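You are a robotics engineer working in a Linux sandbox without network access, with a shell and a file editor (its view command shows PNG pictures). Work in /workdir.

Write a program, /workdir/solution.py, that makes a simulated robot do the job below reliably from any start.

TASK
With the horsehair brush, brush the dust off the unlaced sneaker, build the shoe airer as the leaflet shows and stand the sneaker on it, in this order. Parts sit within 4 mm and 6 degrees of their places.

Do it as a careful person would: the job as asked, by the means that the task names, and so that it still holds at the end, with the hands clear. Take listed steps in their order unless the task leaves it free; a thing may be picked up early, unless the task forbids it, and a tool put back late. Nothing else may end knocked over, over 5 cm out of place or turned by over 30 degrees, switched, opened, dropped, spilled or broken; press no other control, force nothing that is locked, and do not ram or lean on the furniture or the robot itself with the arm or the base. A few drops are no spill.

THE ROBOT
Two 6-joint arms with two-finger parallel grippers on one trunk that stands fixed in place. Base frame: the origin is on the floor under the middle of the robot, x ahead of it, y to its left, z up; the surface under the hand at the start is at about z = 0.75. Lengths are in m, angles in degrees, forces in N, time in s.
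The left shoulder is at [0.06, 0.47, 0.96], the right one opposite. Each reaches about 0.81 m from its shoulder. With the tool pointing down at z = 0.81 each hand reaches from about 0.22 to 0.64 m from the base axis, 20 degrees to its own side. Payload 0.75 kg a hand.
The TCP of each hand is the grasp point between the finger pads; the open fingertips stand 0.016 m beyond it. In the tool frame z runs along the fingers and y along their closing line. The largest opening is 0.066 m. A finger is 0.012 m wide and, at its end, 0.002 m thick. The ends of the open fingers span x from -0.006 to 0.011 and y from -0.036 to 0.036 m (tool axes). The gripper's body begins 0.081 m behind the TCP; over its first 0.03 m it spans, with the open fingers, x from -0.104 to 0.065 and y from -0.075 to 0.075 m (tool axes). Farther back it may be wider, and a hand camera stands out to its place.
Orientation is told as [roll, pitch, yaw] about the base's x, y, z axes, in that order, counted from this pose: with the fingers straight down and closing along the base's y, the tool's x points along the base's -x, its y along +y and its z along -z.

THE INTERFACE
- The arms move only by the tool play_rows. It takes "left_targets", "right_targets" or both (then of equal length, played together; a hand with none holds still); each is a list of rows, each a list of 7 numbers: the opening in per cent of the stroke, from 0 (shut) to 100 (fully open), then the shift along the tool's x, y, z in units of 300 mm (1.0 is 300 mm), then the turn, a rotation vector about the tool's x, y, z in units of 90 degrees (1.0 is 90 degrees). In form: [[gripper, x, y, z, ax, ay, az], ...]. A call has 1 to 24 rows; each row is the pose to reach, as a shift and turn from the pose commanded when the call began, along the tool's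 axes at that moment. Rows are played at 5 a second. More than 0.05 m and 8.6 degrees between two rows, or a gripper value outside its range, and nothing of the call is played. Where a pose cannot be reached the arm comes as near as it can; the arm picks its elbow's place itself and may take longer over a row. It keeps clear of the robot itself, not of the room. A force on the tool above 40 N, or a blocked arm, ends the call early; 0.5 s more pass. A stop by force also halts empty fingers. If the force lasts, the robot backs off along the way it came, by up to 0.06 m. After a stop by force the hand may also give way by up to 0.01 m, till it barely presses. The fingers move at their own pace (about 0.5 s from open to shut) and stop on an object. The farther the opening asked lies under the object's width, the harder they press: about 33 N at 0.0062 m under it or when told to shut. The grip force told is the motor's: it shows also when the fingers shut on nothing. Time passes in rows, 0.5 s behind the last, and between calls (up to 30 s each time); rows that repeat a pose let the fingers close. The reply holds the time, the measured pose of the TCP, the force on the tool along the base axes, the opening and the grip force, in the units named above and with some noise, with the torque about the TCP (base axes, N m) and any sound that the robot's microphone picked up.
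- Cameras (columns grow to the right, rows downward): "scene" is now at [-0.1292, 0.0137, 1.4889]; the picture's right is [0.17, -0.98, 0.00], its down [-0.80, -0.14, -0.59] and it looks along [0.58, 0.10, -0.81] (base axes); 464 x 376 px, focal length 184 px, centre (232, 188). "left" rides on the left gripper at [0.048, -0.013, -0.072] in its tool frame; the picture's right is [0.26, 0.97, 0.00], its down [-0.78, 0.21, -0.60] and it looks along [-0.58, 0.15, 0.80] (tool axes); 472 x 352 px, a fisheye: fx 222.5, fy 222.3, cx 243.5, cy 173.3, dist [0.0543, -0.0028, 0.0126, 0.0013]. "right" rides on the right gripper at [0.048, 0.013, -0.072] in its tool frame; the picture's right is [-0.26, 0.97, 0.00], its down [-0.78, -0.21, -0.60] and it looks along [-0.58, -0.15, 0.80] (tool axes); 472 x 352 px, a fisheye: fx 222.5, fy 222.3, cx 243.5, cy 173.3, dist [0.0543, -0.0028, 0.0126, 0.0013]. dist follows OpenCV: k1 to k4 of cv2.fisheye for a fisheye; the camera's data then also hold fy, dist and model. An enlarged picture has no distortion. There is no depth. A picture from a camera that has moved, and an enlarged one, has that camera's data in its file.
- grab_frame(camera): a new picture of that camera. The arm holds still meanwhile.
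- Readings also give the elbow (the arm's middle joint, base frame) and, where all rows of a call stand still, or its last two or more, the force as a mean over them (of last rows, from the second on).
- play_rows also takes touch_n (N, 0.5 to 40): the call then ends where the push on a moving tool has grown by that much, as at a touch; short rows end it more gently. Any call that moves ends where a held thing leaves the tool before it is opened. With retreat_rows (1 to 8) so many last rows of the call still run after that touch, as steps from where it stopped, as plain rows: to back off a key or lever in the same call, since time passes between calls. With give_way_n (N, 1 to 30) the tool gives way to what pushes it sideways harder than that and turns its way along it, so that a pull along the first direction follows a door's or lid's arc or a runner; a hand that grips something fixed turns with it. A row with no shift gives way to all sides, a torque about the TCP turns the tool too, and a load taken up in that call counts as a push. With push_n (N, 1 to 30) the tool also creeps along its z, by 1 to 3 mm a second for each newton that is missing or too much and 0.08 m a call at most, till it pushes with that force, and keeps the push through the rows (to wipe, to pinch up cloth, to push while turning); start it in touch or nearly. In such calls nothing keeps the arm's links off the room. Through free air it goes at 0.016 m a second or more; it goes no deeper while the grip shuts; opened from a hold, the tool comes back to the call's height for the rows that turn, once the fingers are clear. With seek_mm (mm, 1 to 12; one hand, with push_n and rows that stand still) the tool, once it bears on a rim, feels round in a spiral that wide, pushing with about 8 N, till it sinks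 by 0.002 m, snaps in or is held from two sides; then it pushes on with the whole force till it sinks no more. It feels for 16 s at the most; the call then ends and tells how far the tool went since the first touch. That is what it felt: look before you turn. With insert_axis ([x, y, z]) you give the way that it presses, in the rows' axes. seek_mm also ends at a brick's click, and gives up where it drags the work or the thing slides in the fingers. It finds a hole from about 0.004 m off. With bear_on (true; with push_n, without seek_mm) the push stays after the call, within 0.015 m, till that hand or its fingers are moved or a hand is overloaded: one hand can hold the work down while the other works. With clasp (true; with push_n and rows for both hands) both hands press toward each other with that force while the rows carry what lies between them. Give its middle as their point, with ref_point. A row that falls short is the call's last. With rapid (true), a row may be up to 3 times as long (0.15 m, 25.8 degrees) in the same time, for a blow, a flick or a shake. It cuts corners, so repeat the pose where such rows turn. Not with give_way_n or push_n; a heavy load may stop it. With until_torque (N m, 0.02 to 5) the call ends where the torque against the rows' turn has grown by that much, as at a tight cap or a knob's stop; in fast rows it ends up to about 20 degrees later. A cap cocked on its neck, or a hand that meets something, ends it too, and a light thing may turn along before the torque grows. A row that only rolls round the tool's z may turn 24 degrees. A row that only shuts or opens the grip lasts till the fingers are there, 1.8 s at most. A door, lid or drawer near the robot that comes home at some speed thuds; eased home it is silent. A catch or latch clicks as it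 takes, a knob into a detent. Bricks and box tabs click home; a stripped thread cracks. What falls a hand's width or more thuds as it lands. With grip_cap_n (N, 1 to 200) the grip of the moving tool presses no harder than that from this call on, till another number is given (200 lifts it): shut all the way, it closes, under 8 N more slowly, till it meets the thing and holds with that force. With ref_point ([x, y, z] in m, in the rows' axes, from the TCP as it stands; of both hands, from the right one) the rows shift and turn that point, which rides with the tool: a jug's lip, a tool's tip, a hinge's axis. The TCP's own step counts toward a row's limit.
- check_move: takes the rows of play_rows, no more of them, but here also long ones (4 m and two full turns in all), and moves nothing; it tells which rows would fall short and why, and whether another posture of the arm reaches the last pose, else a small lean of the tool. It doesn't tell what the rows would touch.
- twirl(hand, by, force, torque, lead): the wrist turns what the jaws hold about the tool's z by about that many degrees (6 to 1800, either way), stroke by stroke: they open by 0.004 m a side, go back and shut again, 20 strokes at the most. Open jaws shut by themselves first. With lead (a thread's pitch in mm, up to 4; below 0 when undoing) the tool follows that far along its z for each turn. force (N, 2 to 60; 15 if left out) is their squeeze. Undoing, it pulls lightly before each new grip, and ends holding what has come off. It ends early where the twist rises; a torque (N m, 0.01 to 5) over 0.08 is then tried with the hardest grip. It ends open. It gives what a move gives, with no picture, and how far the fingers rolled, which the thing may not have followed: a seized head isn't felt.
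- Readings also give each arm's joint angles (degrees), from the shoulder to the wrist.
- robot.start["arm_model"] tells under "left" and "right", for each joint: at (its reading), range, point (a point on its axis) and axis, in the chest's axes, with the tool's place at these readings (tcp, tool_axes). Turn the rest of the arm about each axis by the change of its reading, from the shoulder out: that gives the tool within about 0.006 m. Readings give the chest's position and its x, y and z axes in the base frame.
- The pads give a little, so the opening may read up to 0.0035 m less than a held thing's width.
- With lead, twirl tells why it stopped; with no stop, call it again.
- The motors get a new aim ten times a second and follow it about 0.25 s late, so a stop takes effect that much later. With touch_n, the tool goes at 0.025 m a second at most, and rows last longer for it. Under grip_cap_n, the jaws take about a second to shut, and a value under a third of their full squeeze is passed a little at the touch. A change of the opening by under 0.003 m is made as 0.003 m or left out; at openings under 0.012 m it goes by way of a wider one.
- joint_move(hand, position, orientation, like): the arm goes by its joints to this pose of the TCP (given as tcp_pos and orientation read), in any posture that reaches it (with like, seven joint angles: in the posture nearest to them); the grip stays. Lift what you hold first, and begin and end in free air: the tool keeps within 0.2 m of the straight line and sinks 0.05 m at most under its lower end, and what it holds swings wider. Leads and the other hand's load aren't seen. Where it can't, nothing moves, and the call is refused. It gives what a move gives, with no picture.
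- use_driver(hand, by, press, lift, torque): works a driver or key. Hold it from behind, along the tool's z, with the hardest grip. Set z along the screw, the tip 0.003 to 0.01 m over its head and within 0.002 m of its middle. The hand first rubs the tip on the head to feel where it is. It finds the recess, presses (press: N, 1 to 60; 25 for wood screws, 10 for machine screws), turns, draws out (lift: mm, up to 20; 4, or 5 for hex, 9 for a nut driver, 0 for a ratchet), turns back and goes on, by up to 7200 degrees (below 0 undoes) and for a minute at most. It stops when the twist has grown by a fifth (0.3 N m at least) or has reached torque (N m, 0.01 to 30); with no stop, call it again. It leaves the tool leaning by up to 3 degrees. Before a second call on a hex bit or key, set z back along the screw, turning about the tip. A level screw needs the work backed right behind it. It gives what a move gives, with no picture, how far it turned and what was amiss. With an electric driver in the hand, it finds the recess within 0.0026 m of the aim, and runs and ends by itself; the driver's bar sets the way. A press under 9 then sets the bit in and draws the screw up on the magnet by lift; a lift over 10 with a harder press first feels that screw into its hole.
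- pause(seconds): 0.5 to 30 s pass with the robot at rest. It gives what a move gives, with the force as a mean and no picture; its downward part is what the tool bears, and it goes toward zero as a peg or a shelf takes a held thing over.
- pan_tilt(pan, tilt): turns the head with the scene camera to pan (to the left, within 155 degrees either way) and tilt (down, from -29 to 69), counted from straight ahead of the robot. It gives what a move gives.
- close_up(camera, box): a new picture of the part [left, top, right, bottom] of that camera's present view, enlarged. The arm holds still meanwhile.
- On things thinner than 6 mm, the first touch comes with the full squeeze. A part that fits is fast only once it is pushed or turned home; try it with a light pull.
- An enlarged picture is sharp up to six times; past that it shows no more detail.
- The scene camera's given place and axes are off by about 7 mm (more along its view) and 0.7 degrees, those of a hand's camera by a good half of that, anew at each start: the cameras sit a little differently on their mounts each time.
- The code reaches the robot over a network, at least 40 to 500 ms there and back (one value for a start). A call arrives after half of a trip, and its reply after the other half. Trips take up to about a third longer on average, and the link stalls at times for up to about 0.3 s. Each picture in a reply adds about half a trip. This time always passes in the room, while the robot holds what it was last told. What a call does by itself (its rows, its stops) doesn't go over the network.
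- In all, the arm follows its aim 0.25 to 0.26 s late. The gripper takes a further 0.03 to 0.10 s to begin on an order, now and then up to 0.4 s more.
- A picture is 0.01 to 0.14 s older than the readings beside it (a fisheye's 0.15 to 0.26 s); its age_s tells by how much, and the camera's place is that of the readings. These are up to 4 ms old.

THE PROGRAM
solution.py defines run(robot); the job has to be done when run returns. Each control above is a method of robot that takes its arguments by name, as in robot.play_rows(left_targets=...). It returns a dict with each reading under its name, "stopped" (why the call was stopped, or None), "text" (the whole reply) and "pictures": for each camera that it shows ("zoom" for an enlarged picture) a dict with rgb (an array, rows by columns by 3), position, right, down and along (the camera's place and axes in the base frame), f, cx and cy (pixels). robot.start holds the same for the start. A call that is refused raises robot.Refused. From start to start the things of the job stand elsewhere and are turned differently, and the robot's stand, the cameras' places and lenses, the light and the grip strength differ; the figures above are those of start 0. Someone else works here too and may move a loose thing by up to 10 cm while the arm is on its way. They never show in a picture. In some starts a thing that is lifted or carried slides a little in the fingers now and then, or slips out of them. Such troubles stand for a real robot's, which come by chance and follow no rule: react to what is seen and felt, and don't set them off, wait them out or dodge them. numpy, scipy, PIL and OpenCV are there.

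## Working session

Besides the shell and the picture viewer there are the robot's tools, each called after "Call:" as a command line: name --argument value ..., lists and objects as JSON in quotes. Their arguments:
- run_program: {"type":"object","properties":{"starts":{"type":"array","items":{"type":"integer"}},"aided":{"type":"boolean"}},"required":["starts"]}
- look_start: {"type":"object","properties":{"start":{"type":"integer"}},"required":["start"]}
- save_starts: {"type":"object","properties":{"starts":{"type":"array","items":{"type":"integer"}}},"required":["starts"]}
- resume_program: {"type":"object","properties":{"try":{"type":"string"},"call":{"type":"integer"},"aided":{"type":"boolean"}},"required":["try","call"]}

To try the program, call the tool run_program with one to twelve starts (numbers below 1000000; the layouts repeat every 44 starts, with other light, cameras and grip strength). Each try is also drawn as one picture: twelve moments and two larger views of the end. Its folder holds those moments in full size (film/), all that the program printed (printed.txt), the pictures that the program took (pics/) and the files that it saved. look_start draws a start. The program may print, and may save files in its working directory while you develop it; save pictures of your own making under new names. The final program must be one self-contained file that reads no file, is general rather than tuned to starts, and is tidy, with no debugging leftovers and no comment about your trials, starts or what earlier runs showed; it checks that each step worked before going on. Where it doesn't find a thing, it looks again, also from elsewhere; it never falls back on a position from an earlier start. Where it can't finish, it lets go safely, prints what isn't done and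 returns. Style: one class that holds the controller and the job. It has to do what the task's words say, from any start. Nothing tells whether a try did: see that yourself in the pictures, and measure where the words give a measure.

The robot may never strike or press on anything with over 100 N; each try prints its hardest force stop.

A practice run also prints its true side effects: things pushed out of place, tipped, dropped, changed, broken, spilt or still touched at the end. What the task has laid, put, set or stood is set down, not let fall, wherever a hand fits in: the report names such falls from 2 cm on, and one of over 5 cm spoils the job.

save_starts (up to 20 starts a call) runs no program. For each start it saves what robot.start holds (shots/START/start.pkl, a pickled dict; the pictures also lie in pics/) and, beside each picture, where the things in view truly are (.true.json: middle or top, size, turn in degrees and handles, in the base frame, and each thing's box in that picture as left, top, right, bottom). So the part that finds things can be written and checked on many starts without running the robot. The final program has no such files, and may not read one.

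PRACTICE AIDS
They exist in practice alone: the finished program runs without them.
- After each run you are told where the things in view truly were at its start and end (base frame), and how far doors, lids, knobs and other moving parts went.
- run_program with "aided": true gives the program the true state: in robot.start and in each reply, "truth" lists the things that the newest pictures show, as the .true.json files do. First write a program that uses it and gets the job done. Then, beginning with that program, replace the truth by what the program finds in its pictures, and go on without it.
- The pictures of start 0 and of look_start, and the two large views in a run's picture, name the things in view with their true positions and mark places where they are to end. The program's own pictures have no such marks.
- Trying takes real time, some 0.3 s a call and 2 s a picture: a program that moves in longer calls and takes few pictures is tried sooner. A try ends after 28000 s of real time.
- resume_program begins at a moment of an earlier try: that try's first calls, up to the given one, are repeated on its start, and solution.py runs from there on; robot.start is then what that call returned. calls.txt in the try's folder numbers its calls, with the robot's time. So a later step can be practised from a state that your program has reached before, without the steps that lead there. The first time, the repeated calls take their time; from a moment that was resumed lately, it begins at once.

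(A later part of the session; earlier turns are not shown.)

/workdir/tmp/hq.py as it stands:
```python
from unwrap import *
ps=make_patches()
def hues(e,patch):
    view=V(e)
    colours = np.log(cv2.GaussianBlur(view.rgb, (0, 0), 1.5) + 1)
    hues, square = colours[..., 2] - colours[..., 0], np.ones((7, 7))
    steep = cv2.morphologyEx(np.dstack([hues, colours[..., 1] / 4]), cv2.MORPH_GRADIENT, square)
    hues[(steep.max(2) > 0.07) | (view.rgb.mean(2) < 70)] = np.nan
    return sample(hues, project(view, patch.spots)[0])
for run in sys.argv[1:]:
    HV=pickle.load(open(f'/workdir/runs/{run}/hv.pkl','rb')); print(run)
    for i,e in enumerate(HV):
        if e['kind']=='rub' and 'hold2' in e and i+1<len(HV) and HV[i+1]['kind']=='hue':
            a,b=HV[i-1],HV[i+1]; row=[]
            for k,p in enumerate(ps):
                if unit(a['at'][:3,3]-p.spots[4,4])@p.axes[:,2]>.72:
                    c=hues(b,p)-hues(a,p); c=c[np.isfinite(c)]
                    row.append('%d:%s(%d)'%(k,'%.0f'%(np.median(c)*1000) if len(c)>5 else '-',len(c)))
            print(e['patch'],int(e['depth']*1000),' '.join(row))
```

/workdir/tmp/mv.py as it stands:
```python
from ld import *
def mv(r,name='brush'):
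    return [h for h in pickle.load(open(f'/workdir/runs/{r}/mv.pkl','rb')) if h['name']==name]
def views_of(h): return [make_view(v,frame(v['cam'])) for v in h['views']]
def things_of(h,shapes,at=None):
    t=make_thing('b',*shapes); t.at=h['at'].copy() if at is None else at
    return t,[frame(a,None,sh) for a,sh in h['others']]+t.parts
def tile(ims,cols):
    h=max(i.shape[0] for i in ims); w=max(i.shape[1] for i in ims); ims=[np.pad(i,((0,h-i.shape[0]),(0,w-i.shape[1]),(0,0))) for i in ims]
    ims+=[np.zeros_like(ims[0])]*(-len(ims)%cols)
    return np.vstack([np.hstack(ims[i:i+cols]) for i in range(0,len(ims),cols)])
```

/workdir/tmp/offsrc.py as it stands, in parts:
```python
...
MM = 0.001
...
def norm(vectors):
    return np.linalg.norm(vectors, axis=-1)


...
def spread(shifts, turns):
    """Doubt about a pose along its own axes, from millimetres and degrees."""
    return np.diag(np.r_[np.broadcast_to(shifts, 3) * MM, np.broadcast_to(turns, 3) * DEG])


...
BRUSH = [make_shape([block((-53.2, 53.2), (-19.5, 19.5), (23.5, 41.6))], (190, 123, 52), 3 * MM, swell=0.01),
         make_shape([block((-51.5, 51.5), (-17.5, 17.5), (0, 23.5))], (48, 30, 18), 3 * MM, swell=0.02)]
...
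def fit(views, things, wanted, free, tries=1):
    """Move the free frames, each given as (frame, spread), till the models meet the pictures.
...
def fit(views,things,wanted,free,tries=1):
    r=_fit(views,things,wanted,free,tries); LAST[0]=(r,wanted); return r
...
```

View /workdir/tmp/a.png

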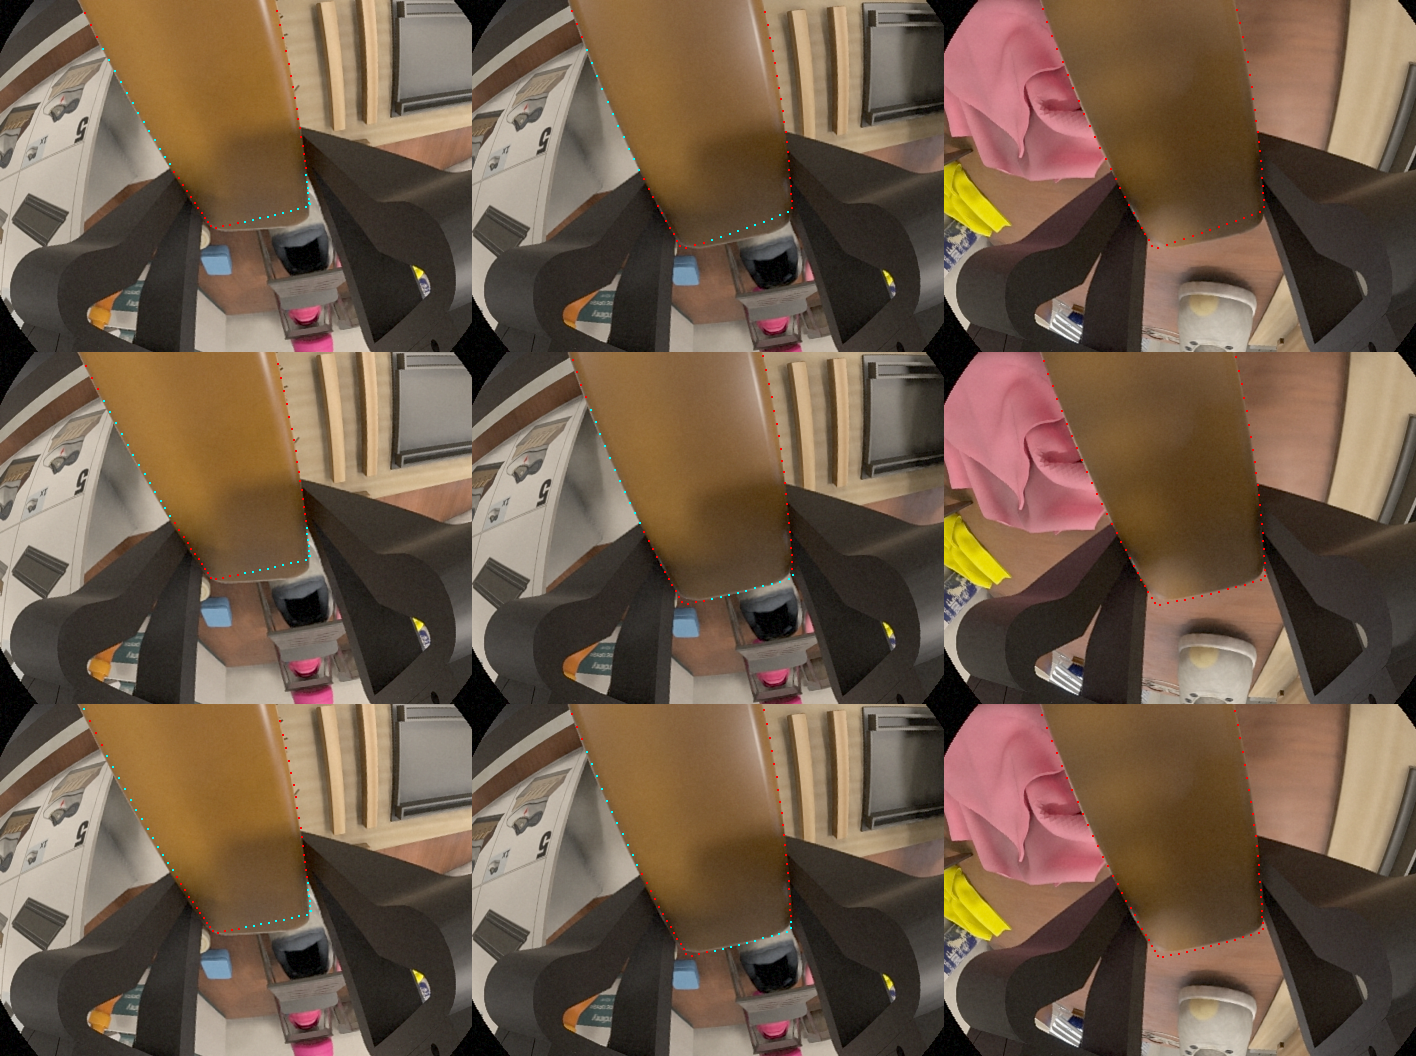

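```bash
cd /workdir; ls runs/029*/mv.pkl; cat > tmp/ro2.py <<'E'
from mv import *
import copy
def shapes(r,g,r2=None,g2=False):
    o=[copy.copy(b) for b in BRUSH]
    o[0].rough=r*MM; o[1].rough=(r if r2 is None else r2)*MM; o[0].glossy=g; o[1].glossy=g2
    return o
D=[]
for r in ('028_start133','028_start179','028_start187','028_start193','029_start229','029_start237','029_start223'):
    try: H=mv(r)
    except Exception: continue
    for i,h in enumerate(H):
        if h['held'] and len(h['views'])==1 and h['ok'] and 0<i<len(H)-1 and i%12: continue
        for a,sh in h['others']: sh.rough=0
        h['V']=views_of(h); h['r']=r[-3:]; D.append(h)
res=[]
for args in ((0,False),(1,False),(1,True),(1.5,True)):
    out=[]
    for h in D:
        t,th=things_of(h,shapes(*args))
        r=fit(h['V'],th,t.parts,[(t,spread(2,2) if h['held'] else spread([2,2,.5],[.3,.3,1.5]))],24)
        out.append((r.met.sum()/max(r.count.sum(),20),r.support+.1,norm(t.at[:3,3]-h['at'][:3,3])/MM))
    res.append(np.array(out))
for i,h in enumerate(D): print(h['r'],h['n'],'H' if h['held'] else '-',len(h['V']),'F' if h['V'][0].dist is not None else 'S','ok' if h['ok'] else 'BAD',*[r[i] for r in res],h['err'][-28:])
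print(*[r.mean(0) for r in res])
E
./py tmp/ro2.py
```

```text
runs/029_start223/mv.pkl
runs/029_start229/mv.pkl
runs/029_start237/mv.pkl
133 36 - 1 S ok [0.92 1.01 0.08] [0.99 1.04 0.16] [0.99 1.04 0.13] [0.99 1.07 0.09]  y-91 t0) err(0.0 -0.2 -0.2)
133 39 - 1 F ok [0.94 0.99 0.14] [0.98 1.08 0.23] [0.98 1.08 0.33] [0.98 1.08 0.49]  y-91 t0) err(0.4 -0.2 -0.1)
133 41 - 1 F ok [0.68 0.83 0.23] [0.79 0.85 0.43] [0.98 1.09 0.74] [1.   1.1  0.74]  y-91 t0) err(0.6 -1.3 -0.1)
133 155 H 1 F ok [0.93 1.05 0.18] [0.95 1.05 0.27] [1.   1.1  0.18] [1.   1.1  0.23] -180 t20) err(-0.8 1.7 -0.7)
133 254 H 1 F ok [0.85 0.95 0.23] [0.97 1.08 0.28] [1.   1.1  0.16] [1.   1.1  0.26] -180 t21) err(-1.7 1.7 -0.6)
133 416 H 1 F ok [0.88 1.04 0.5 ] [0.95 1.07 0.11] [1.   1.1  0.24] [1.   1.1  0.37]  y180 t30) err(-2.2 1.8 0.8)
133 485 H 2 F ok [0.72 0.8  1.42] [0.83 0.96 0.91] [0.94 1.03 0.54] [0.96 1.06 0.73] 0 y-90 t1) err(-0.3 0.2 0.4)
133 488 H 2 F ok [0.65 0.8  3.41] [0.79 0.87 1.51] [0.92 1.02 0.5 ] [0.97 1.06 0.68] y-91 t0) err(-0.2 -0.4 -0.1)
133 491 H 2 F ok [0.67 0.57 0.41] [0.8  0.83 0.44] [0.96 1.05 0.12] [0.98 1.06 0.35]  y-91 t0) err(-0.5 0.6 -0.9)
133 496 - 1 S ok [0.88 0.98 0.05] [0.95 1.04 0.12] [0.96 1.01 0.29] [0.96 1.01 0.39] y-91 t0) err(-0.4 -0.4 -0.1)
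133 639 - 1 S ok [0.89 0.99 0.01] [0.96 1.04 0.07] [0.96 1.04 0.21] [0.97 1.04 0.3 ] y-91 t0) err(-0.8 -0.8 -0.1)
179 36 - 1 S ok [0.79 0.78 0.09] [0.89 0.88 0.13] [0.89 0.9  0.05] [0.95 0.98 0.06] 1 y-72 t0) err(0.1 0.9 -0.2)
179 39 - 1 F ok [0.8  0.81 0.08] [0.92 1.   0.03] [0.94 1.01 0.11] [1.   1.1  0.09] 1 y-72 t0) err(0.7 1.0 -0.2)
179 41 - 1 F ok [0.62 0.56 0.15] [0.68 0.6  0.12] [0.89 0.98 0.11] [0.93 1.03 0.07] 1 y-72 t0) err(0.5 0.5 -0.2)
179 139 H 2 F ok [0.67 0.63 0.62] [0.82 0.92 0.96] [0.91 0.98 0.92] [0.95 1.01 0.9 ] y-89 t0) err(-1.0 -0.2 -0.5)
179 142 H 2 F ok [0.67 0.71 0.1 ] [0.86 0.92 0.72] [0.94 1.03 0.76] [0.97 1.06 0.69] y-90 t1) err(-0.6 -0.9 -0.7)
179 145 H 2 F ok [0.8  0.8  1.43] [0.9  0.97 0.46] [0.96 1.04 0.51] [0.99 1.08 0.45] y-91 t1) err(-0.5 -0.8 -1.4)
179 149 - 1 S ok [0.84 0.92 0.15] [0.95 1.02 0.15] [0.95 1.02 0.12] [0.99 1.07 0.05] y-91 t0) err(-0.7 -0.4 -0.2)
179 159 - 1 S ok [0.85 0.95 0.23] [0.98 1.07 0.2 ] [0.98 1.05 0.17] [1.  1.1 0.1] y-91 t0) err(-0.5 -0.3 -0.2)
179 161 - 1 S ok [0.83 0.93 0.25] [0.96 1.05 0.3 ] [0.96 1.05 0.26] [1.   1.1  0.18] y-91 t0) err(-0.7 -0.5 -0.2)
179 163 - 1 F ok [0.91 0.99 0.08] [0.92 1.   0.15] [0.97 1.05 0.47] [0.99 1.08 0.38]  y-91 t0) err(-0.1 0.2 -0.2)
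179 165 - 1 F ok [0.73 0.74 0.05] [0.81 0.83 0.13] [0.92 0.97 0.3 ] [0.96 1.05 0.3 ] y-91 t0) err(-0.3 -0.3 -0.2)
179 247 H 1 F ok [0.61 0.62 0.22] [0.77 0.88 0.88] [0.92 0.97 0.88] [0.98 1.05 0.77]  y-179 t8) err(0.4 -0.0 1.6)
179 349 H 1 F ok [0.63 0.61 0.5 ] [0.9  1.01 0.61] [0.9  1.   0.51] [0.96 1.04 0.51] -179 t55) err(6.6 -1.1 -3.1)
179 419 H 2 F ok [0.75 0.75 1.17] [0.93 1.02 0.76] [0.93 1.01 0.8 ] [0.96 1.05 0.86] y-89 t7) err(-0.2 -0.6 -1.3)
179 422 H 2 F ok [0.72 0.71 0.6 ] [0.89 0.98 1.81] [0.89 0.99 1.79] [0.95 1.04 1.65]  y-90 t2) err(-0.6 0.2 -1.3)
179 425 H 2 F ok [0.75 0.77 0.75] [0.91 1.02 0.37] [0.92 1.03 0.52] [0.95 1.06 0.45] y-90 t1) err(-0.3 -0.9 -1.3)
179 430 - 1 S ok [0.81 0.92 0.03] [0.97 1.02 0.07] [0.97 1.05 0.12] [1.   1.1  0.22] y-90 t0) err(-0.9 -0.4 -0.2)
179 440 - 1 S ok [0.83 0.92 0.17] [0.96 1.04 0.21] [0.96 1.05 0.22] [0.99 1.09 0.14] y-90 t0) err(-0.4 -0.1 -0.2)
179 442 - 1 S ok [0.83 0.87 0.05] [0.94 1.02 0.05] [0.95 1.05 0.06] [0.99 1.09 0.17] y-90 t0) err(-0.9 -0.4 -0.2)
179 444 - 1 F ok [0.81 0.88 0.11] [0.84 0.89 0.19] [0.97 1.06 0.44] [0.99 1.08 0.34]  y-90 t0) err(-0.1 0.3 -0.3)
179 446 - 1 F ok [0.71 0.67 0.05] [0.82 0.82 0.22] [0.93 0.97 0.32] [0.96 1.04 0.32] y-90 t0) err(-0.2 -0.3 -0.3)
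179 458 H 2 F ok [0.62 0.63 1.04] [0.79 0.86 1.  ] [0.9  0.94 0.69] [0.93 1.   0.74]  y-90 t1) err(-0.5 -0.9 0.6)
179 461 H 2 F ok [0.67 0.71 1.06] [0.82 0.88 0.92] [0.91 0.96 0.68] [0.95 1.02 0.72] y-90 t0) err(-0.6 -1.2 -0.8)
179 464 H 2 F ok [0.71 0.7  1.43] [0.89 0.96 0.57] [0.95 1.01 0.44] [0.97 1.04 0.31] y-91 t1) err(-0.3 -0.3 -1.0)
179 468 - 1 S ok [0.89 0.92 0.26] [0.97 0.99 0.15] [0.98 1.05 0.13] [1.   1.1  0.06] y-90 t0) err(-0.4 -0.9 -0.2)
179 478 - 1 S ok [0.84 0.89 0.3 ] [0.94 0.97 0.24] [0.95 0.99 0.22] [0.97 1.05 0.03] y-90 t0) err(-0.4 -0.8 -0.2)
179 481 - 1 S ok [0.83 0.89 0.26] [0.95 1.05 0.26] [0.95 1.05 0.24] [0.99 1.07 0.13] y-90 t0) err(-0.3 -0.7 -0.2)
179 483 - 1 F ok [0.78 0.85 0.11] [0.83 0.9  0.17] [0.94 1.   0.44] [0.97 1.07 0.33]  y-90 t0) err(0.0 -0.5 -0.2)
179 485 - 1 F ok [0.7  0.74 0.05] [0.79 0.79 0.15] [0.95 1.   0.47] [0.97 1.05 0.43]  y-90 t0) err(0.1 -0.7 -0.2)
179 526 H 1 F BAD [0.32 0.34 2.35] [0.41 0.45 1.71] [0.53 0.51 1.92] [0.63 0.69 1.67] 179 t32) err(2.1 -0.1 -19.9)
187 36 - 1 S ok [0.89 0.94 0.02] [1.   1.1  0.03] [1.   1.1  0.06] [1.   1.1  0.14] y-88 t0) err(-0.9 -0.2 -0.2)
187 38 - 1 F ok [0.92 0.84 0.21] [1.   1.1  0.12] [0.98 1.03 0.13] [0.98 1.03 0.33] y-88 t0) err(-0.4 -0.5 -0.1)
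187 40 - 1 F ok [0.68 0.63 0.28] [0.9  0.92 0.25] [0.9  0.97 0.16] [0.97 1.05 0.31] y-88 t0) err(-0.2 -0.4 -0.0)
187 47 H 2 F BAD [0.67 0.69 4.55] [0.89 0.97 4.92] [0.93 0.99 4.81] [0.97 1.04 4.82] 9 y-90 t1) err(0.5 5.1 -3.1)
187 50 H 2 F ok [0.58 0.58 0.08] [0.79 0.87 1.05] [0.89 0.92 1.  ] [0.93 0.98 0.98]  y-88 t1) err(-0.2 -0.4 0.6)
187 53 H 2 F ok [0.65 0.61 0.41] [0.82 0.82 0.74] [0.86 0.86 0.63] [0.95 1.04 0.69] y-88 t1) err(-0.1 -1.1 -0.1)
187 56 H 2 F ok [0.66 0.62 0.07] [0.86 0.91 0.64] [0.91 0.99 0.56] [0.96 1.06 0.52] y-88 t2) err(-0.5 -1.0 -0.6)
187 60 - 1 S ok [0.9  1.   0.01] [0.99 1.09 0.05] [0.99 1.09 0.16] [1.   1.1  0.22] y-87 t0) err(-0.9 -0.1 -0.0)
187 70 - 1 S ok [0.9  0.94 0.01] [0.97 1.07 0.04] [0.97 1.04 0.08] [1.   1.1  0.09] y-87 t0) err(-0.9 -0.1 -0.0)
187 72 - 1 S ok [0.89 0.91 0.05] [0.98 1.07 0.08] [0.98 1.07 0.12] [1.   1.1  0.19] y-87 t0) err(-1.0 -0.0 -0.0)
187 74 - 1 F ok [0.87 0.97 0.07] [0.95 1.06 0.11] [1.   1.1  0.19] [1.   1.1  0.31] y-87 t0) err(-0.2 -0.2 -0.0)
187 76 - 1 F ok [0.75 0.76 0.13] [0.87 0.98 0.1 ] [0.97 1.06 0.33] [0.99 1.07 0.33] 1 y-87 t0) err(-0.1 0.1 0.0)
187 82 H 2 F ok [0.71 0.7  1.79] [0.89 0.98 1.06] [0.94 1.04 1.1 ] [0.98 1.08 1.3 ]  y-90 t0) err(-0.2 1.0 -0.8)
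187 85 H 2 F ok [0.77 0.69 0.43] [0.91 0.95 0.46] [0.95 1.05 0.98] [0.99 1.09 0.97] 5 y-90 t1) err(-0.4 1.0 0.1)
187 88 H 2 F ok [0.76 0.47 2.22] [0.92 0.92 1.44] [0.96 1.03 1.9 ] [0.98 1.03 1.76] 82 y-90 t3) err(0.3 1.3 0.1)
187 92 - 1 S ok [0.85 0.76 0.33] [0.97 1.01 0.28] [0.97 1.01 0.35] [1.  1.1 0.3]  y-90 t0) err(-0.3 0.3 -0.2)
187 94 - 1 F ok [0.86 0.92 0.04] [0.94 1.02 0.11] [0.97 1.05 0.15] [0.97 1.05 0.26] 1 y-90 t0) err(0.3 0.2 -0.2)
187 96 - 1 F ok [0.67 0.69 0.08] [0.77 0.8  0.29] [0.92 0.98 0.36] [0.97 1.06 0.51] y-90 t0) err(-0.0 -0.2 -0.2)
187 182 H 1 F ok [0.56 0.66 0.09] [0.82 0.92 1.5 ] [0.94 1.04 1.13] [1.   1.1  1.04] y180 t21) err(-1.6 0.1 -0.2)
187 196 H 2 F ok [0.6  0.66 1.62] [0.8  0.91 0.71] [0.89 0.93 1.41] [0.94 0.98 1.48] 1 y-90 t1) err(-1.1 0.3 0.3)
187 199 H 2 F ok [0.69 0.66 0.34] [0.84 0.87 0.74] [0.89 0.89 0.74] [0.95 1.01 1.07]  y-90 t0) err(-0.5 -0.4 1.0)
187 202 H 2 F ok [0.74 0.74 0.84] [0.89 0.96 0.33] [0.92 0.99 0.36] [0.99 1.09 0.73] y-90 t0) err(-0.6 -0.8 -0.1)
187 206 - 1 S ok [0.86 0.83 0.21] [0.98 1.04 0.42] [0.97 0.97 0.83] [1.   1.1  0.85]  y-90 t0) err(-0.3 0.3 -0.2)
187 216 - 1 S ok [0.87 0.82 0.23] [0.98 1.07 1.07] [0.97 1.04 0.42] [0.99 1.07 0.52] y-90 t0) err(-0.5 -0.9 -0.2)
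187 218 - 1 S ok [0.87 0.8  0.21] [0.95 0.97 1.09] [0.96 1.01 0.43] [0.99 1.04 0.61] y-90 t0) err(-0.7 -1.1 -0.2)
187 220 - 1 F ok [0.82 0.87 0.12] [0.88 0.94 0.18] [0.96 1.03 0.38] [0.98 1.08 0.39]  y-90 t0) err(0.2 -0.2 -0.2)
187 222 - 1 F ok [0.73 0.72 0.05] [0.81 0.82 0.2 ] [0.96 1.05 0.28] [0.98 1.07 0.47] y-90 t0) err(-0.2 -0.4 -0.2)
187 252 H 2 F ok [0.58 0.59 0.21] [0.85 0.89 1.9 ] [0.89 0.9  2.11] [0.94 0.96 2.32] 9 y-90 t1) err(-1.2 0.1 1.1)
187 255 H 2 F ok [0.68 0.69 0.21] [0.82 0.91 0.92] [0.9  0.97 0.89] [0.94 1.01 0.93] y-91 t1) err(-0.5 -0.3 -0.4)
187 258 H 2 F ok [0.71 0.71 0.37] [0.87 0.91 0.09] [0.91 0.99 0.29] [0.98 1.07 0.65]  y-91 t0) err(-0.6 0.1 -0.2)
187 262 - 1 S ok [0.84 0.83 0.19] [0.97 1.04 0.31] [0.97 1.04 0.76] [1.   1.1  0.75]  y-90 t0) err(-1.1 0.7 -0.2)
187 272 - 1 S ok [0.85 0.8  0.15] [0.96 1.01 0.35] [0.97 1.01 0.72] [1.   1.1  0.79]  y-90 t0) err(-1.1 0.9 -0.2)
187 274 - 1 S ok [0.88 0.89 0.15] [0.97 1.04 0.34] [0.97 1.01 0.59] [1.   1.1  0.68]  y-90 t0) err(-1.0 0.9 -0.2)
187 276 - 1 F ok [0.78 0.81 0.11] [0.9  0.93 0.14] [0.95 1.02 0.37] [0.98 1.08 0.31]  y-90 t0) err(-0.7 0.2 -0.2)
187 278 - 1 F ok [0.72 0.69 0.07] [0.78 0.78 0.28] [0.95 1.03 0.38] [0.97 1.06 0.52] y-90 t0) err(-1.1 -0.0 -0.2)
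187 372 H 1 F ok [0.6  0.68 0.15] [0.81 0.9  1.35] [0.94 1.03 0.82] [0.99 1.07 0.8 ] y180 t22) err(-1.6 -0.2 4.0)
187 382 H 1 F BAD [0.29 0.28 1.83] [0.34 0.28 1.  ] [0.43 0.41 1.08] [0.48 0.46 1.2 ] 80 t10) err(-5.9 -0.1 -17.3)
193 36 - 1 S ok [0.94 1.03 0.13] [0.99 1.09 0.15] [1.   1.1  0.13] [1.  1.1 0.2] y-86 t0) err(-1.7 -2.1 -0.2)
193 39 - 1 F ok [1.   1.1  0.84] [1.   1.1  0.23] [1.  1.1 0.3] [1.  1.1 0.3] y-86 t0) err(-2.8 -0.5 -0.1)
193 41 - 1 F ok [0.64 0.68 0.4 ] [0.89 0.97 0.28] [0.96 1.05 0.32] [0.97 1.07 0.49]  y-86 t0) err(-2.2 -1.0 0.0)
193 48 H 2 F BAD [0.5  0.4  3.59] [0.82 0.9  7.06] [0.84 0.88 7.3 ] [0.92 0.97 6.72] 5 y-91 t12) err(1.7 7.1 2.4)
193 51 H 2 F BAD [0.55 0.56 6.01] [0.79 0.9  6.24] [0.83 0.91 6.21] [0.9  1.   5.57] 7 y-87 t11) err(1.1 3.8 1.6)
193 58 - 1 S ok [0.93 1.   0.18] [1.   1.1  0.15] [1.   1.1  0.15] [1.   1.1  0.18]  y-86 t0) err(-2.1 -2.1 0.0)
193 68 - 1 S ok [0.92 1.   0.13] [0.97 1.06 0.13] [0.98 1.08 0.13] [0.99 1.09 0.15]  y-86 t0) err(-2.0 -2.3 0.0)
193 70 - 1 S ok [0.9  0.96 0.14] [0.97 1.07 0.15] [0.98 1.08 0.17] [0.99 1.09 0.22]  y-86 t0) err(-2.1 -2.2 0.0)
193 73 - 1 F ok [0.87 0.87 0.09] [0.92 1.01 0.16] [0.92 1.01 0.17] [0.93 1.01 0.29]  y-86 t0) err(-1.1 -2.5 0.1)
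193 75 - 1 F ok [0.85 0.86 0.16] [0.94 0.98 0.18] [0.94 0.96 0.25] [0.99 1.09 0.48]  y-86 t0) err(-0.3 -1.9 0.1)
193 87 - 1 S ok [0.92 1.   0.16] [0.99 1.09 0.05] [0.99 1.09 0.08] [1.   1.1  0.12]  y-86 t0) err(-2.1 -2.1 0.1)
193 89 - 1 S ok [0.93 0.96 0.14] [0.97 1.03 0.1 ] [0.99 1.09 0.1 ] [1.   1.1  0.14]  y-86 t0) err(-2.1 -2.1 0.1)
193 92 - 1 F ok [0.92 0.98 0.1 ] [0.96 1.01 0.13] [0.96 1.01 0.15] [0.96 1.01 0.2 ]  y-86 t0) err(-1.2 -2.4 0.1)
193 94 - 1 F ok [0.89 0.94 0.15] [0.91 0.96 0.15] [0.93 1.   0.18] [1.   1.1  0.35]  y-86 t0) err(-0.6 -2.0 0.2)
193 100 H 2 F BAD [0.52 0.66 4.8 ] [0.69 0.79 4.79] [0.75 0.92 5.28] [0.79 0.95 3.93] 6 y-91 t22) err(4.7 4.4 4.0)
193 103 H 2 F BAD [0.66 0.37 7.71] [0.79 0.7  6.51] [0.83 0.84 6.63] [0.82 0.89 6.37] 0 y-91 t23) err(6.3 3.9 4.6)
193 109 - 1 S BAD [0.39 0.19 4.18] [0.73 0.23 6.32] [0.61 0.22 5.54] [0.74 0.23 5.93] 1 y-95 t0) err(7.0 7.0 -0.2)
193 121 - 1 S ok [0.87 0.81 0.08] [0.97 1.07 0.19] [0.97 1.07 0.19] [1.   1.1  0.24] 1 y-95 t0) err(0.0 0.5 -0.2)
193 122 - 1 S ok [0.87 0.81 0.08] [0.97 1.07 0.16] [0.97 1.07 0.16] [1.   1.1  0.31] 1 y-95 t0) err(0.0 0.5 -0.2)
193 124 - 1 F ok [0.83 0.89 0.05] [0.92 0.98 0.21] [0.97 1.05 0.24] [0.98 1.08 0.36] 1 y-95 t0) err(0.3 0.9 -0.2)
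193 126 - 1 F ok [0.71 0.72 0.11] [0.81 0.83 0.26] [0.94 1.   0.31] [0.98 1.07 0.46]  y-95 t0) err(-0.1 1.7 -0.2)
193 186 H 1 F ok [0.72 0.72 0.09] [0.87 0.88 1.15] [0.94 1.   0.95] [0.98 1.07 0.94] y180 t20) err(-4.4 -0.0 2.2)
193 328 H 1 F ok [0.58 0.7  0.34] [0.78 0.91 2.28] [0.9  0.96 1.97] [0.94 1.02 1.79]  y179 t40) err(-5.1 0.4 1.4)
193 378 H 1 F ok [0.62 0.7  0.37] [0.91 0.99 0.56] [0.92 1.   0.43] [0.97 1.07 0.45]  y180 t53) err(1.9 0.6 -0.7)
229 36 - 1 S ok [0.85 0.78 0.13] [0.93 0.92 0.19] [0.95 0.99 0.32] [0.99 1.07 0.35] 1 y-81 t0) err(0.2 0.1 -0.2)
229 39 - 1 F ok [0.89 1.02 0.13] [0.95 1.02 0.47] [0.95 1.02 0.51] [0.98 1.08 0.49]  y-81 t0) err(1.3 -0.2 -0.2)
229 41 - 1 F ok [0.5  0.61 0.27] [0.5  0.51 0.55] [0.98 1.08 0.31] [1.  1.1 0.3]  y-81 t0) err(1.6 -0.1 -0.0)
229 157 H 1 F ok [0.86 1.03 0.31] [0.97 1.08 0.28] [1.   1.1  0.21] [1.   1.1  0.22] 20 y179 t4) err(0.8 0.1 0.5)
229 247 H 1 F ok [0.87 1.03 0.1 ] [0.95 1.05 0.27] [1.  1.1 0.3] [1.   1.1  0.48]  y-180 t1) err(-1.0 0.2 3.2)
229 369 H 1 F ok [0.87 1.02 0.05] [0.95 1.05 0.2 ] [1.   1.1  0.39] [1.   1.1  0.45] 4 y180 t3) err(-1.4 0.0 3.7)
229 453 H 1 F ok [0.9  0.97 0.11] [0.97 1.08 0.25] [1.   1.1  0.33] [1.   1.1  0.54] 0 y180 t4) err(-1.3 0.2 0.8)
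229 473 H 2 F BAD [0.37 0.44 2.68] [0.52 0.5  2.67] [0.85 0.97 2.15] [0.93 1.04 2.08] 3 y-80 t14) err(3.3 1.6 2.5)
237 36 - 1 S ok [0.81 0.89 0.1 ] [0.99 1.08 0.05] [0.98 1.07 0.03] [0.99 1.07 0.06] 1 y-86 t0) err(0.1 0.8 -0.2)
237 38 - 1 F ok [1.   1.1  0.12] [1.   1.1  0.08] [1.   1.1  0.12] [1.   1.1  0.25] 1 y-86 t0) err(0.2 1.1 -0.2)
237 40 - 1 F ok [0.67 0.71 0.09] [0.88 0.96 0.57] [0.92 1.01 0.53] [0.97 1.07 0.52] 1 y-86 t0) err(0.6 0.2 -0.1)
237 46 H 2 F BAD [0.29 0.41 2.72] [0.57 0.68 3.19] [0.62 0.74 1.93] [0.66 0.77 2.57] 4 y-90 t22) err(5.9 2.5 4.6)
237 49 H 2 F BAD [0.3  0.43 1.88] [0.47 0.56 1.09] [0.63 0.72 2.16] [0.69 0.8  1.91] 23 y-86 t0) err(3.9 0.7 4.9)
237 55 - 1 S ok [0.82 0.91 0.09] [0.97 1.07 0.1 ] [0.98 1.07 0.11] [1.   1.1  0.13]  y-86 t0) err(-0.1 0.9 -0.1)
237 65 - 1 S ok [0.87 0.96 0.11] [0.99 1.09 0.04] [0.99 1.07 0.02] [0.99 1.07 0.1 ] 1 y-86 t0) err(0.1 0.9 -0.1)
237 67 - 1 S ok [0.83 0.92 0.15] [0.99 1.07 0.05] [0.98 1.04 0.01] [0.99 1.07 0.05] 1 y-86 t0) err(0.0 0.9 -0.1)
237 69 - 1 F ok [0.83 0.88 0.09] [0.96 1.05 1.31] [0.96 1.05 1.33] [0.99 1.05 0.96] 1 y-86 t0) err(2.0 0.7 -0.1)
237 71 - 1 F ok [0.83 0.9  0.11] [0.89 0.96 0.06] [0.93 0.96 0.16] [0.98 1.05 0.34] 1 y-86 t0) err(1.1 0.9 -0.1)
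237 85 - 1 S BAD [0.1  0.2  1.34] [0.12 0.24 1.01] [0.24 0.37 2.26] [0.29 0.4  2.11] y-102 t86) err(18.1 5.9 0.9)
237 88 - 1 S ok [0.61 0.58 0.1 ] [0.75 0.71 0.49] [0.73 0.67 0.93] [0.82 0.77 1.55] -102 t86) err(-18.8 3.6 0.8)
237 90 - 1 F ok [0.53 0.63 0.28] [0.59 0.7  0.47] [0.61 0.72 0.6 ] [0.65 0.76 0.55] -102 t86) err(-18.4 5.9 0.8)
237 92 - 1 F ok [0.52 0.63 0.05] [0.58 0.69 0.48] [0.62 0.73 0.14] [0.64 0.71 0.42] -102 t86) err(-17.8 6.3 0.8)
237 107 - 1 S BAD [0.46 0.54 3.87] [0.61 0.61 3.35] [0.68 0.67 4.49] [0.78 0.74 4.49] -102 t90) err(-15.8 6.3 0.8)
223 36 - 1 S ok [0.79 0.78 0.15] [0.87 0.9  0.13] [0.89 0.94 0.03] [0.95 0.98 0.06] y-72 t0) err(-1.0 -0.8 -0.2)
223 39 - 1 F ok [0.68 0.54 0.16] [0.81 0.62 0.55] [0.98 1.08 0.48] [0.98 1.08 0.49] y-72 t0) err(-0.2 -0.6 -0.1)
223 41 - 1 F BAD [0.43 0.47 1.  ] [0.5  0.43 0.62] [0.9  0.97 1.23] [0.97 1.07 1.02] y-72 t0) err(-0.2 -0.6 -0.1)
223 53 - 1 S ok [0.79 0.8  0.17] [0.88 0.9  0.1 ] [0.88 0.91 0.06] [0.95 0.98 0.06] y-72 t0) err(-1.0 -0.8 -0.1)
223 55 - 1 S ok [0.81 0.8  0.15] [0.92 0.92 0.16] [0.93 0.94 0.11] [0.96 1.   0.05] y-72 t0) err(-1.1 -0.8 -0.1)
223 58 - 1 F ok [0.84 0.63 0.24] [0.88 0.61 0.16] [0.96 1.06 0.18] [1.   1.1  0.29] y-72 t0) err(-0.2 -1.4 -0.1)
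223 60 - 1 F ok [0.83 0.63 0.38] [0.86 0.66 0.57] [0.97 1.04 0.64] [1.  1.1 0.7]  y-72 t0) err(-0.2 -1.8 0.1)
223 119 H 1 F ok [0.86 0.83 0.07] [0.89 0.74 0.08] [0.93 0.98 0.91] [0.98 0.98 0.61] y180 t8) err(-1.9 -1.0 -1.6)
223 214 H 1 F ok [0.84 0.98 0.25] [0.89 0.87 0.16] [0.98 0.99 0.28] [0.98 0.98 0.23] y-179 t5) err(-2.5 0.5 -1.0)
223 324 H 1 F ok [0.77 0.87 0.14] [0.87 0.94 2.57] [0.98 1.07 0.28] [1.   1.1  0.47] y180 t22) err(-5.1 0.7 13.7)
223 364 H 1 F BAD [0.46 0.4  0.95] [0.62 0.29 2.73] [0.9  0.99 1.47] [0.94 1.04 1.02]  y180 t21) err(1.1 0.4 13.2)
223 377 H 2 F BAD [0.34 0.45 3.42] [0.42 0.44 2.37] [0.59 0.56 3.37] [0.66 0.62 3.42] y-91 t19) err(-0.1 5.6 14.9)
223 383 - 1 S ok [0.75 0.85 0.09] [0.98 1.02 0.12] [0.98 1.05 0.1 ] [1.   1.1  0.23]  y-92 t0) err(-1.1 0.2 -0.2)
223 393 - 1 S ok [0.82 0.92 0.08] [0.96 1.03 0.1 ] [0.96 1.03 0.09] [0.99 1.08 0.12]  y-92 t0) err(-0.7 0.1 -0.2)
223 395 - 1 S ok [0.77 0.82 0.06] [0.95 1.   0.05] [0.94 1.   0.14] [0.98 1.03 0.07]  y-92 t0) err(-0.9 0.1 -0.2)
223 397 - 1 F ok [0.71 0.51 0.26] [0.83 0.55 0.11] [0.97 1.03 1.89] [0.97 1.03 1.54] y-92 t0) err(-0.3 -1.5 -0.2)
223 399 - 1 F BAD [0.68 0.4  1.67] [0.73 0.4  0.85] [0.94 0.96 1.74] [0.94 0.96 1.76] y-92 t0) err(-0.3 -1.5 -0.2)
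223 410 - 1 S ok [0.83 0.85 0.09] [0.94 1.03 0.08] [0.94 1.03 0.13] [0.99 1.08 0.08] y-92 t0) err(-0.8 -0.1 -0.2)
223 412 - 1 S ok [0.77 0.87 0.06] [0.93 1.   0.08] [0.93 1.   0.14] [0.98 1.03 0.1 ] y-92 t0) err(-0.8 -0.1 -0.2)
223 414 - 1 F ok [0.84 0.93 0.13] [0.97 1.07 0.35] [0.97 1.07 0.33] [0.97 1.07 0.33]  y-92 t0) err(-0.4 0.0 -0.2)
223 416 - 1 F ok [0.72 0.65 0.18] [0.78 0.76 0.61] [0.94 0.95 0.16] [0.98 1.07 0.29]  y-92 t0) err(-0.5 0.2 -0.1)
223 494 H 1 F ok [0.68 0.82 0.11] [0.85 0.94 0.47] [0.85 0.94 0.66] [0.9  1.   0.63]  y180 t18) err(1.0 -2.4 7.0)
223 580 H 1 F ok [0.78 0.95 0.73] [0.84 0.97 0.23] [0.86 0.99 0.48] [0.93 1.04 0.65] 78 t44) err(-15.2 -2.6 43.5)
223 594 H 2 F BAD [0.31 0.48 3.05] [0.42 0.43 3.71] [0.6  0.65 3.83] [0.63 0.67 3.79] -93 t69) err(0.9 -27.3 30.1)
223 600 - 1 S BAD [0.25 0.23 3.16] [0.33 0.26 3.01] [0.39 0.31 3.13] [0.44 0.28 2.94] 103 t6) err(-8.6 -38.0 -6.2)
223 612 - 1 S ok [0.79 0.79 0.14] [0.93 0.99 0.27] [0.92 0.97 0.24] [0.97 1.05 0.36] y-110 t5) err(2.6 -0.9 -6.2)
223 613 - 1 S ok [0.71 0.58 0.08] [0.87 0.89 1.21] [0.88 0.92 1.23] [0.94 1.   1.21] y-111 t5) err(2.5 -2.0 -6.2)
223 616 - 1 F ok [0.95 1.01 2.45] [0.98 1.06 2.24] [0.98 1.06 1.96] [1.   1.1  1.41] y-111 t5) err(1.5 -0.2 -6.1)
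223 618 - 1 F ok [0.74 0.9  0.11] [0.91 1.02 0.44] [1.   1.1  0.28] [1.   1.1  0.27] -111 t5) err(-0.8 -0.7 -6.1)
223 667 H 1 F ok [0.72 0.84 0.14] [0.89 0.69 0.37] [0.96 0.91 1.17] [0.98 1.01 0.93] 3 y1 t12) err(-2.5 0.2 -1.1)
223 735 H 2 F ok [0.8  0.92 1.68] [0.96 1.06 0.77] [0.95 1.01 0.64] [0.97 1.07 0.78]  y-87 t10) err(-1.9 0.7 0.6)
223 738 H 2 F ok [0.79 0.9  0.36] [0.94 1.03 0.54] [0.92 1.02 0.4 ] [0.97 1.07 0.27]  y-91 t2) err(-0.7 0.7 -0.8)
223 741 H 2 F ok [0.84 0.93 0.12] [0.97 1.07 0.95] [0.97 1.07 0.94] [1.   1.1  0.74]  y-91 t2) err(-1.2 0.6 -0.9)
223 745 - 1 S ok [0.8  0.82 0.07] [0.96 1.   0.04] [0.97 1.02 0.03] [0.99 1.07 0.08]  y-91 t0) err(-1.4 0.3 -0.2)
223 747 - 1 F ok [0.69 0.81 0.13] [0.84 0.84 0.55] [0.98 1.05 0.84] [0.98 1.05 0.76]  y-91 t0) err(0.1 -0.9 -0.2)
223 749 - 1 F ok [0.62 0.82 0.28] [0.72 0.84 0.78] [0.97 1.04 1.26] [0.97 1.04 1.14]  y-91 t0) err(0.2 -1.3 -0.3)
223 755 H 2 F ok [0.52 0.4  0.18] [0.63 0.66 0.2 ] [0.89 0.89 0.24] [0.94 0.93 0.29] y-72 t1) err(-0.4 -0.8 -0.1)
223 758 H 2 F ok [0.5  0.42 0.12] [0.6  0.62 0.52] [0.88 0.77 0.4 ] [0.92 0.83 0.31] y-72 t2) err(-0.6 -1.2 -0.2)
223 761 H 2 F ok [0.58 0.72 0.15] [0.67 0.77 0.45] [0.9  0.86 0.52] [0.93 0.9  0.49] y-72 t2) err(-1.2 -1.7 -0.6)
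223 766 - 1 S ok [0.76 0.76 0.21] [0.87 0.92 0.14] [0.89 0.93 0.28] [0.97 1.03 0.32]  y-72 t0) err(-1.0 -0.6 0.1)
[0.74 0.77 0.64] [0.85 0.9  0.77] [0.91 0.98 0.81] [0.95 1.02 0.82]
```

```bash
cd /workdir; cat unwrap.py; cat tmp/cells2.py; ./py tmp/hq.py 029_start229 029_start231 | grep -E "^(0|1[3-9]|2[0-9])" | cut -c1-170
```

```text
from dev import *
import os
def V(s): return make_view(dict(rgb=s['rgb'],f=s['f'],cx=s['centre'][0]+.5,cy=s['centre'][1]+.5),frame(s['at'].copy()))
K=make_thing('sneaker',*SNEAKER)
def surface(v):
    h,w=v.rgb.shape[:2]; yy,xx=np.mgrid[:h:2,:w:2]; d=unit(np.c_[(np.c_[xx.ravel(),yy.ravel()]-v.centre)/v.focal,np.ones(xx.size)])@v.camera.at[:3,:3].T
    dep,idx,_=cast(v.camera.at[:3,3],d,K.parts); P=v.camera.at[:3,3]+d*np.where(idx>=0,dep,0)[:,None]
    return cv2.resize(P.reshape(*xx.shape,3).astype(np.float32),(w,h),interpolation=cv2.INTER_NEAREST),cv2.resize((idx>=0).reshape(xx.shape).astype(np.uint8),(w,h),interpolation=cv2.INTER_NEAREST)
def diff(a,b,gain=2500,grid=True):
    va,vb=V(a),V(b); P,m=surface(va); ga,gb=[np.log(cv2.GaussianBlur(x.rgb,(0,0),1.2)+5) for x in (va,vb)]
    pts=P[m>0][::50]; A=cv2.estimateAffine2D(project(va,pts)[0].astype(np.float32),project(vb,pts)[0].astype(np.float32))[0]
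    H=np.vstack([A,[0,0,1]]).astype(np.float32)
    try: H=cv2.findTransformECC(va.rgb.mean(2),vb.rgb.mean(2),H,cv2.MOTION_HOMOGRAPHY,(3,100,1e-6),cv2.erode(surface(vb)[1],np.ones((3,3))),3)[1]
    except cv2.error: print('ecc failed')
    D=cv2.warpPerspective(gb,H,m.shape[::-1],flags=cv2.INTER_LINEAR|cv2.WARP_INVERSE_MAP)-ga; D=D[...,2]; D-=np.median(D[m>0])
    im=cv2.applyColorMap(np.clip(128+D*gain,0,255).astype(np.uint8),cv2.COLORMAP_JET); src=(255*(va.rgb[:,:,::-1]/255)**.8).astype(np.uint8); im[(m==0)|(va.rgb.mean(2)<70)]=src[(m==0)|(va.rgb.mean(2)<70)]
    if grid:
        for ax,step in ((0,.045),(2,.025)):
            q=np.floor(P[...,ax]/step); e=((np.roll(q,1,0)!=q)|(np.roll(q,1,1)!=q))&(m>0); src[e]=(0,0,255) if ax==0 else (255,0,0)
    return im,src
if __name__=='__main__':
    d=sys.argv[1] if len(sys.argv)>1 else os.popen('./last').read().strip(); PH=pickle.load(open(d+'/ph.pkl','rb'))
    r=[diff(PH[k],PH[k+1]) for k in range(0,len(PH)-1,2)]
    tile([x[0] for x in r]+([x[1] for x in r] if len(r)<5 else []),min(len(r),4))
from unwrap import *
out=pickle.load(open('/workdir/tmp/cells.pkl','rb')); rows=[]
rng=np.random.default_rng(1)
for run in sorted({o[0] for o in out}):
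    im=np.zeros((300,1820,3),np.float32)
    for r,p,d,D,seen in out:
        if r!=run: continue
        D=cv2.GaussianBlur(D.astype(np.float32),(0,0),2); w=np.clip((D-.005)/.015,0,1)*seen
        c=cv2.cvtColor(np.uint8([[[rng.integers(180),255,255]]]),cv2.COLOR_HSV2BGR)[0,0]
        im+=w[...,None]*c*.8
    im=np.clip(im,0,255).astype(np.uint8)
    for u in range(-1,25): x=int((u+1.5)*70); im[::4,x]=255; cv2.putText(im,str(u),(x+2,12),0,.4,(255,255,255),1)
    im[[100,200],::4]=255; rows.append(im[::1])
tile(rows,1)
029_start229
0 9 0:29(64) 1:-1(63) 17:-1(32)
13 9 4:1(64) 5:1(32) 7:-1(41) 9:1(64) 12:2(59) 13:57(62) 14:2(63)
14 9 5:1(34) 7:-1(49) 9:-1(64) 10:-3(61) 12:1(61) 13:0(64) 14:33(64) 15:0(64)
15 9 5:1(17) 12:0(54) 13:-0(61) 14:-1(64) 15:51(64)
16 9 16:47(63) 17:-1(21) 19:-1(52) 21:1(64) 22:1(57) 24:0(62) 25:-0(59) 26:-1(64)
17 9 16:1(63) 17:54(18) 19:-1(53) 21:0(64) 22:-0(57) 24:-1(62) 25:-1(57) 26:0(63)
18 9 16:1(64) 17:1(27) 18:24(42) 19:0(61) 20:-0(48) 21:0(64) 22:-1(64) 24:-0(63) 25:0(61) 26:-0(64)
19 9 16:0(64) 17:1(16) 19:42(52) 21:0(64) 22:0(60) 24:-1(61) 25:-1(57) 26:-0(64) 27:-0(64)
20 9 16:-0(64) 17:1(23) 19:0(54) 21:1(64) 22:-0(60) 24:0(62) 25:0(59) 26:1(64)
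21 9 16:-1(64) 17:0(19) 19:-1(56) 20:1(47) 21:36(64) 22:0(61) 24:-1(62) 25:0(59) 26:0(64)
22 9 11:-1(42) 14:-0(64) 15:1(64) 23:-1(23) 26:1(63) 27:-0(64)
23 9 11:-1(59) 15:-1(64) 23:-1(30) 27:-0(64)
23 11 11:1(60) 15:0(64) 23:3(30) 27:0(64)
23 13 11:-1(61) 15:-0(64) 23:0(27) 27:-0(64)
23 16 11:-4(56) 15:-2(64) 23:-5(27) 27:-0(64)
24 9 15:-0(64) 23:-8(19) 25:-0(46) 26:-0(63) 27:0(64)
24 11 15:0(64) 23:2(22) 25:0(44) 26:1(63) 27:1(64)
24 13 15:-0(64) 23:-1(22) 25:1(44) 26:-0(63) 27:-0(64)
24 16 15:0(64) 23:-1(22) 25:-0(44) 26:1(63) 27:-0(64)
25 9 11:-2(53) 15:-2(64) 23:-1(28) 26:-1(62) 27:-1(64)
25 11 11:-2(46) 15:-2(64) 23:-11(22) 26:0(62) 27:-1(64)
25 13 11:1(46) 15:1(64) 23:8(22) 26:1(62) 27:2(64)
25 16 11:-1(52) 15:-1(64) 23:-7(28) 26:-2(62) 27:-2(64)
26 9 11:-1(55) 15:-0(64) 23:-2(29) 26:9(62) 27:-0(64)
26 11 11:1(54) 15:0(64) 23:-0(28) 26:0(62) 27:1(64)
27 9 11:-1(46) 13:-1(60) 14:0(64) 15:1(64) 27:13(64)
27 11 11:-0(43) 13:-1(60) 14:0(64) 15:-0(64) 27:4(64)
27 13 11:-0(44) 13:1(60) 14:-0(64) 15:0(64) 27:4(64)
029_start231
0 9 0:26(64) 1:-0(64)
13 9 5:1(25) 7:-1(41) 12:-0(58) 13:44(61) 14:1(64) 15:-0(64)
14 9 5:-1(22) 12:-1(58) 13:-0(61) 14:0(63) 15:-0(64)
14 11 5:-2(22) 12:-1(58) 13:-1(61) 14:-0(63) 15:-1(64)
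14 13 5:-1(21) 12:-1(58) 13:-1(61) 14:-1(63) 15:-2(64)
14 16 5:1(20) 12:0(54) 13:-0(61) 14:-2(63) 15:-1(64)
15 9 10:-1(63) 11:-16(45) 12:0(54) 13:-1(61) 14:-1(64) 15:37(64)
16 9 16:46(63) 17:-1(28) 18:-1(43) 19:-0(61) 20:-0(45) 21:1(64) 22:-0(64) 24:-0(63) 25:-0(61) 26:-0(64)
17 9 16:1(64) 17:48(13) 19:0(55) 21:-0(64) 22:0(62) 24:-2(61) 25:0(59) 26:2(64) 27:1(64)
18 9 17:1(6) 22:0(57) 24:0(51) 25:1(55) 26:1(63) 27:-0(64)
18 11 17:2(6) 22:-0(58) 24:0(51) 25:-0(55) 26:-0(63) 27:-0(64)
18 13 17:-3(7) 22:-1(58) 24:-0(52) 25:-0(55) 26:-1(63) 27:-0(64)
19 9 16:2(64) 17:-1(12) 19:38(56) 21:-1(64) 22:0(62) 24:0(61) 25:-1(60) 26:-1(64) 27:1(64)
20 9 16:-2(64) 17:-0(16) 19:-0(55) 21:1(64) 22:-0(62) 24:1(62) 25:0(59) 26:-0(64) 27:1(64)
20 11 16:0(64) 17:1(16) 19:-0(55) 21:-1(64) 22:1(62) 24:-0(62) 25:-0(59) 26:-0(64) 27:-1(64)
21 9 16:0(64) 17:0(27) 18:-0(42) 19:-0(60) 20:0(47) 21:28(64) 22:-0(64) 24:-0(63) 25:-0(63) 26:-0(64)
22 9 11:1(56) 15:-1(64) 23:1(38) 26:-1(63) 27:0(64)
23 9 11:-0(52) 14:0(64) 15:0(64) 23:-2(16) 27:0(64)
23 11 11:0(51) 14:0(64) 15:-0(64) 23:-0(18) 27:0(64)
23 13 11:-1(49) 14:-0(64) 15:0(64) 23:0(17) 27:0(64)
23 16 11:-1(48) 14:-0(64) 15:-1(64) 23:-3(16) 27:-1(64)
24 9 15:1(64) 23:1(23) 25:0(46) 26:1(63) 27:0(64)
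24 11 15:0(64) 23:-1(24) 25:1(46) 26:-1(63) 27:0(64)
24 13 15:-0(64) 23:1(25) 25:-1(48) 26:0(63) 27:0(64)
24 16 15:0(64) 23:-2(23) 25:0(48) 26:-0(63) 27:-0(64)
25 9 15:-1(64) 23:-1(22) 25:8(43) 26:-1(63) 27:-1(64)
25 11 15:-0(64) 23:-0(21) 25:12(44) 26:-0(63) 27:-0(64)
25 13 15:-1(64) 23:-1(21) 25:-0(45) 26:1(63) 27:-1(64)
26 9 11:-4(46) 13:-0(63) 14:-1(64) 15:-3(64) 27:-2(64)
27 9 11:-4(47) 13:-2(60) 14:-3(64) 15:-0(64) 27:18(64)
27 11 11:-5(49) 13:0(60) 14:-1(64) 15:-2(64) 27:23(64)
```

```bash
cd /workdir; cat tmp/cells.py; grep -n "def tile" -A8 dev.py
```

```text
from unwrap import *
U,Vv=np.meshgrid(np.linspace(-1.5,24.5,1820),np.linspace(3,-0.0,300))
X=upper_at(U,Vv); N=unit(np.cross(upper_at(U+.3,Vv)-upper_at(U-.3,Vv),upper_at(U,np.minimum(Vv+.1,3))-upper_at(U,np.maximum(Vv-.1,0))))
dis=cv2.DISOpticalFlow_create(2); dis.setFinestScale(0); dis.setPatchSize(24)
def change(a,b):
    va,vb=V(a),V(b); P,m=surface(va); ga,gb=[np.log(cv2.GaussianBlur(x.rgb,(0,0),1.3)+5) for x in (va,vb)]
    pts=P[m>0][::50]; A=cv2.estimateAffine2D(project(va,pts)[0].astype(np.float32),project(vb,pts)[0].astype(np.float32))[0]
    H=np.vstack([A,[0,0,1]]).astype(np.float32)
    try: H=cv2.findTransformECC(va.rgb.mean(2),vb.rgb.mean(2),H,cv2.MOTION_HOMOGRAPHY,(3,50,1e-5),cv2.erode(surface(vb)[1],np.ones((3,3))),3)[1]
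    except cv2.error: pass
    gb=cv2.warpPerspective(gb,H,m.shape[::-1],flags=cv2.INTER_LINEAR|cv2.WARP_INVERSE_MAP); D=gb-ga; D=D[...,2]-D[...,0]
    px=project(va,X)[0]; eye=unit(va.camera.at[:3,3]-X); face=(eye*N).sum(2)
    seen=(norm(sample(P,px)-X)<.008)&(sample(np.minimum(va.rgb.mean(2),np.exp(gb).mean(2)),px)>80)&(face>.35)
    return sample(D,px),seen
out=[]
for run in sys.argv[1:]:
    HV=pickle.load(open(f'/workdir/runs/{run}/hv.pkl','rb'))
    for i,e in enumerate(HV):
        if e['kind']=='rub' and 'hold2' in e and i+1<len(HV) and HV[i+1]['kind']=='hue':
            D,seen=change(HV[i-1],HV[i+1]); out.append((run,e['patch'],e['depth'],D.astype(np.float16),seen))
pickle.dump(out,open('/workdir/tmp/cells.pkl','wb'))
17:def tile(ims,cols,out='/workdir/tmp/a.png'):
18-    h=max(i.shape[0] for i in ims); w=max(i.shape[1] for i in ims); rows=(len(ims)+cols-1)//cols
19-    M=np.zeros((rows*h,cols*w,3),np.uint8)
20-    for k,i in enumerate(ims):
21-        r,c=divmod(k,cols); M[r*h:r*h+i.shape[0],c*w:c*w+i.shape[1]]=i
22-    cv2.imwrite(out,M)
```

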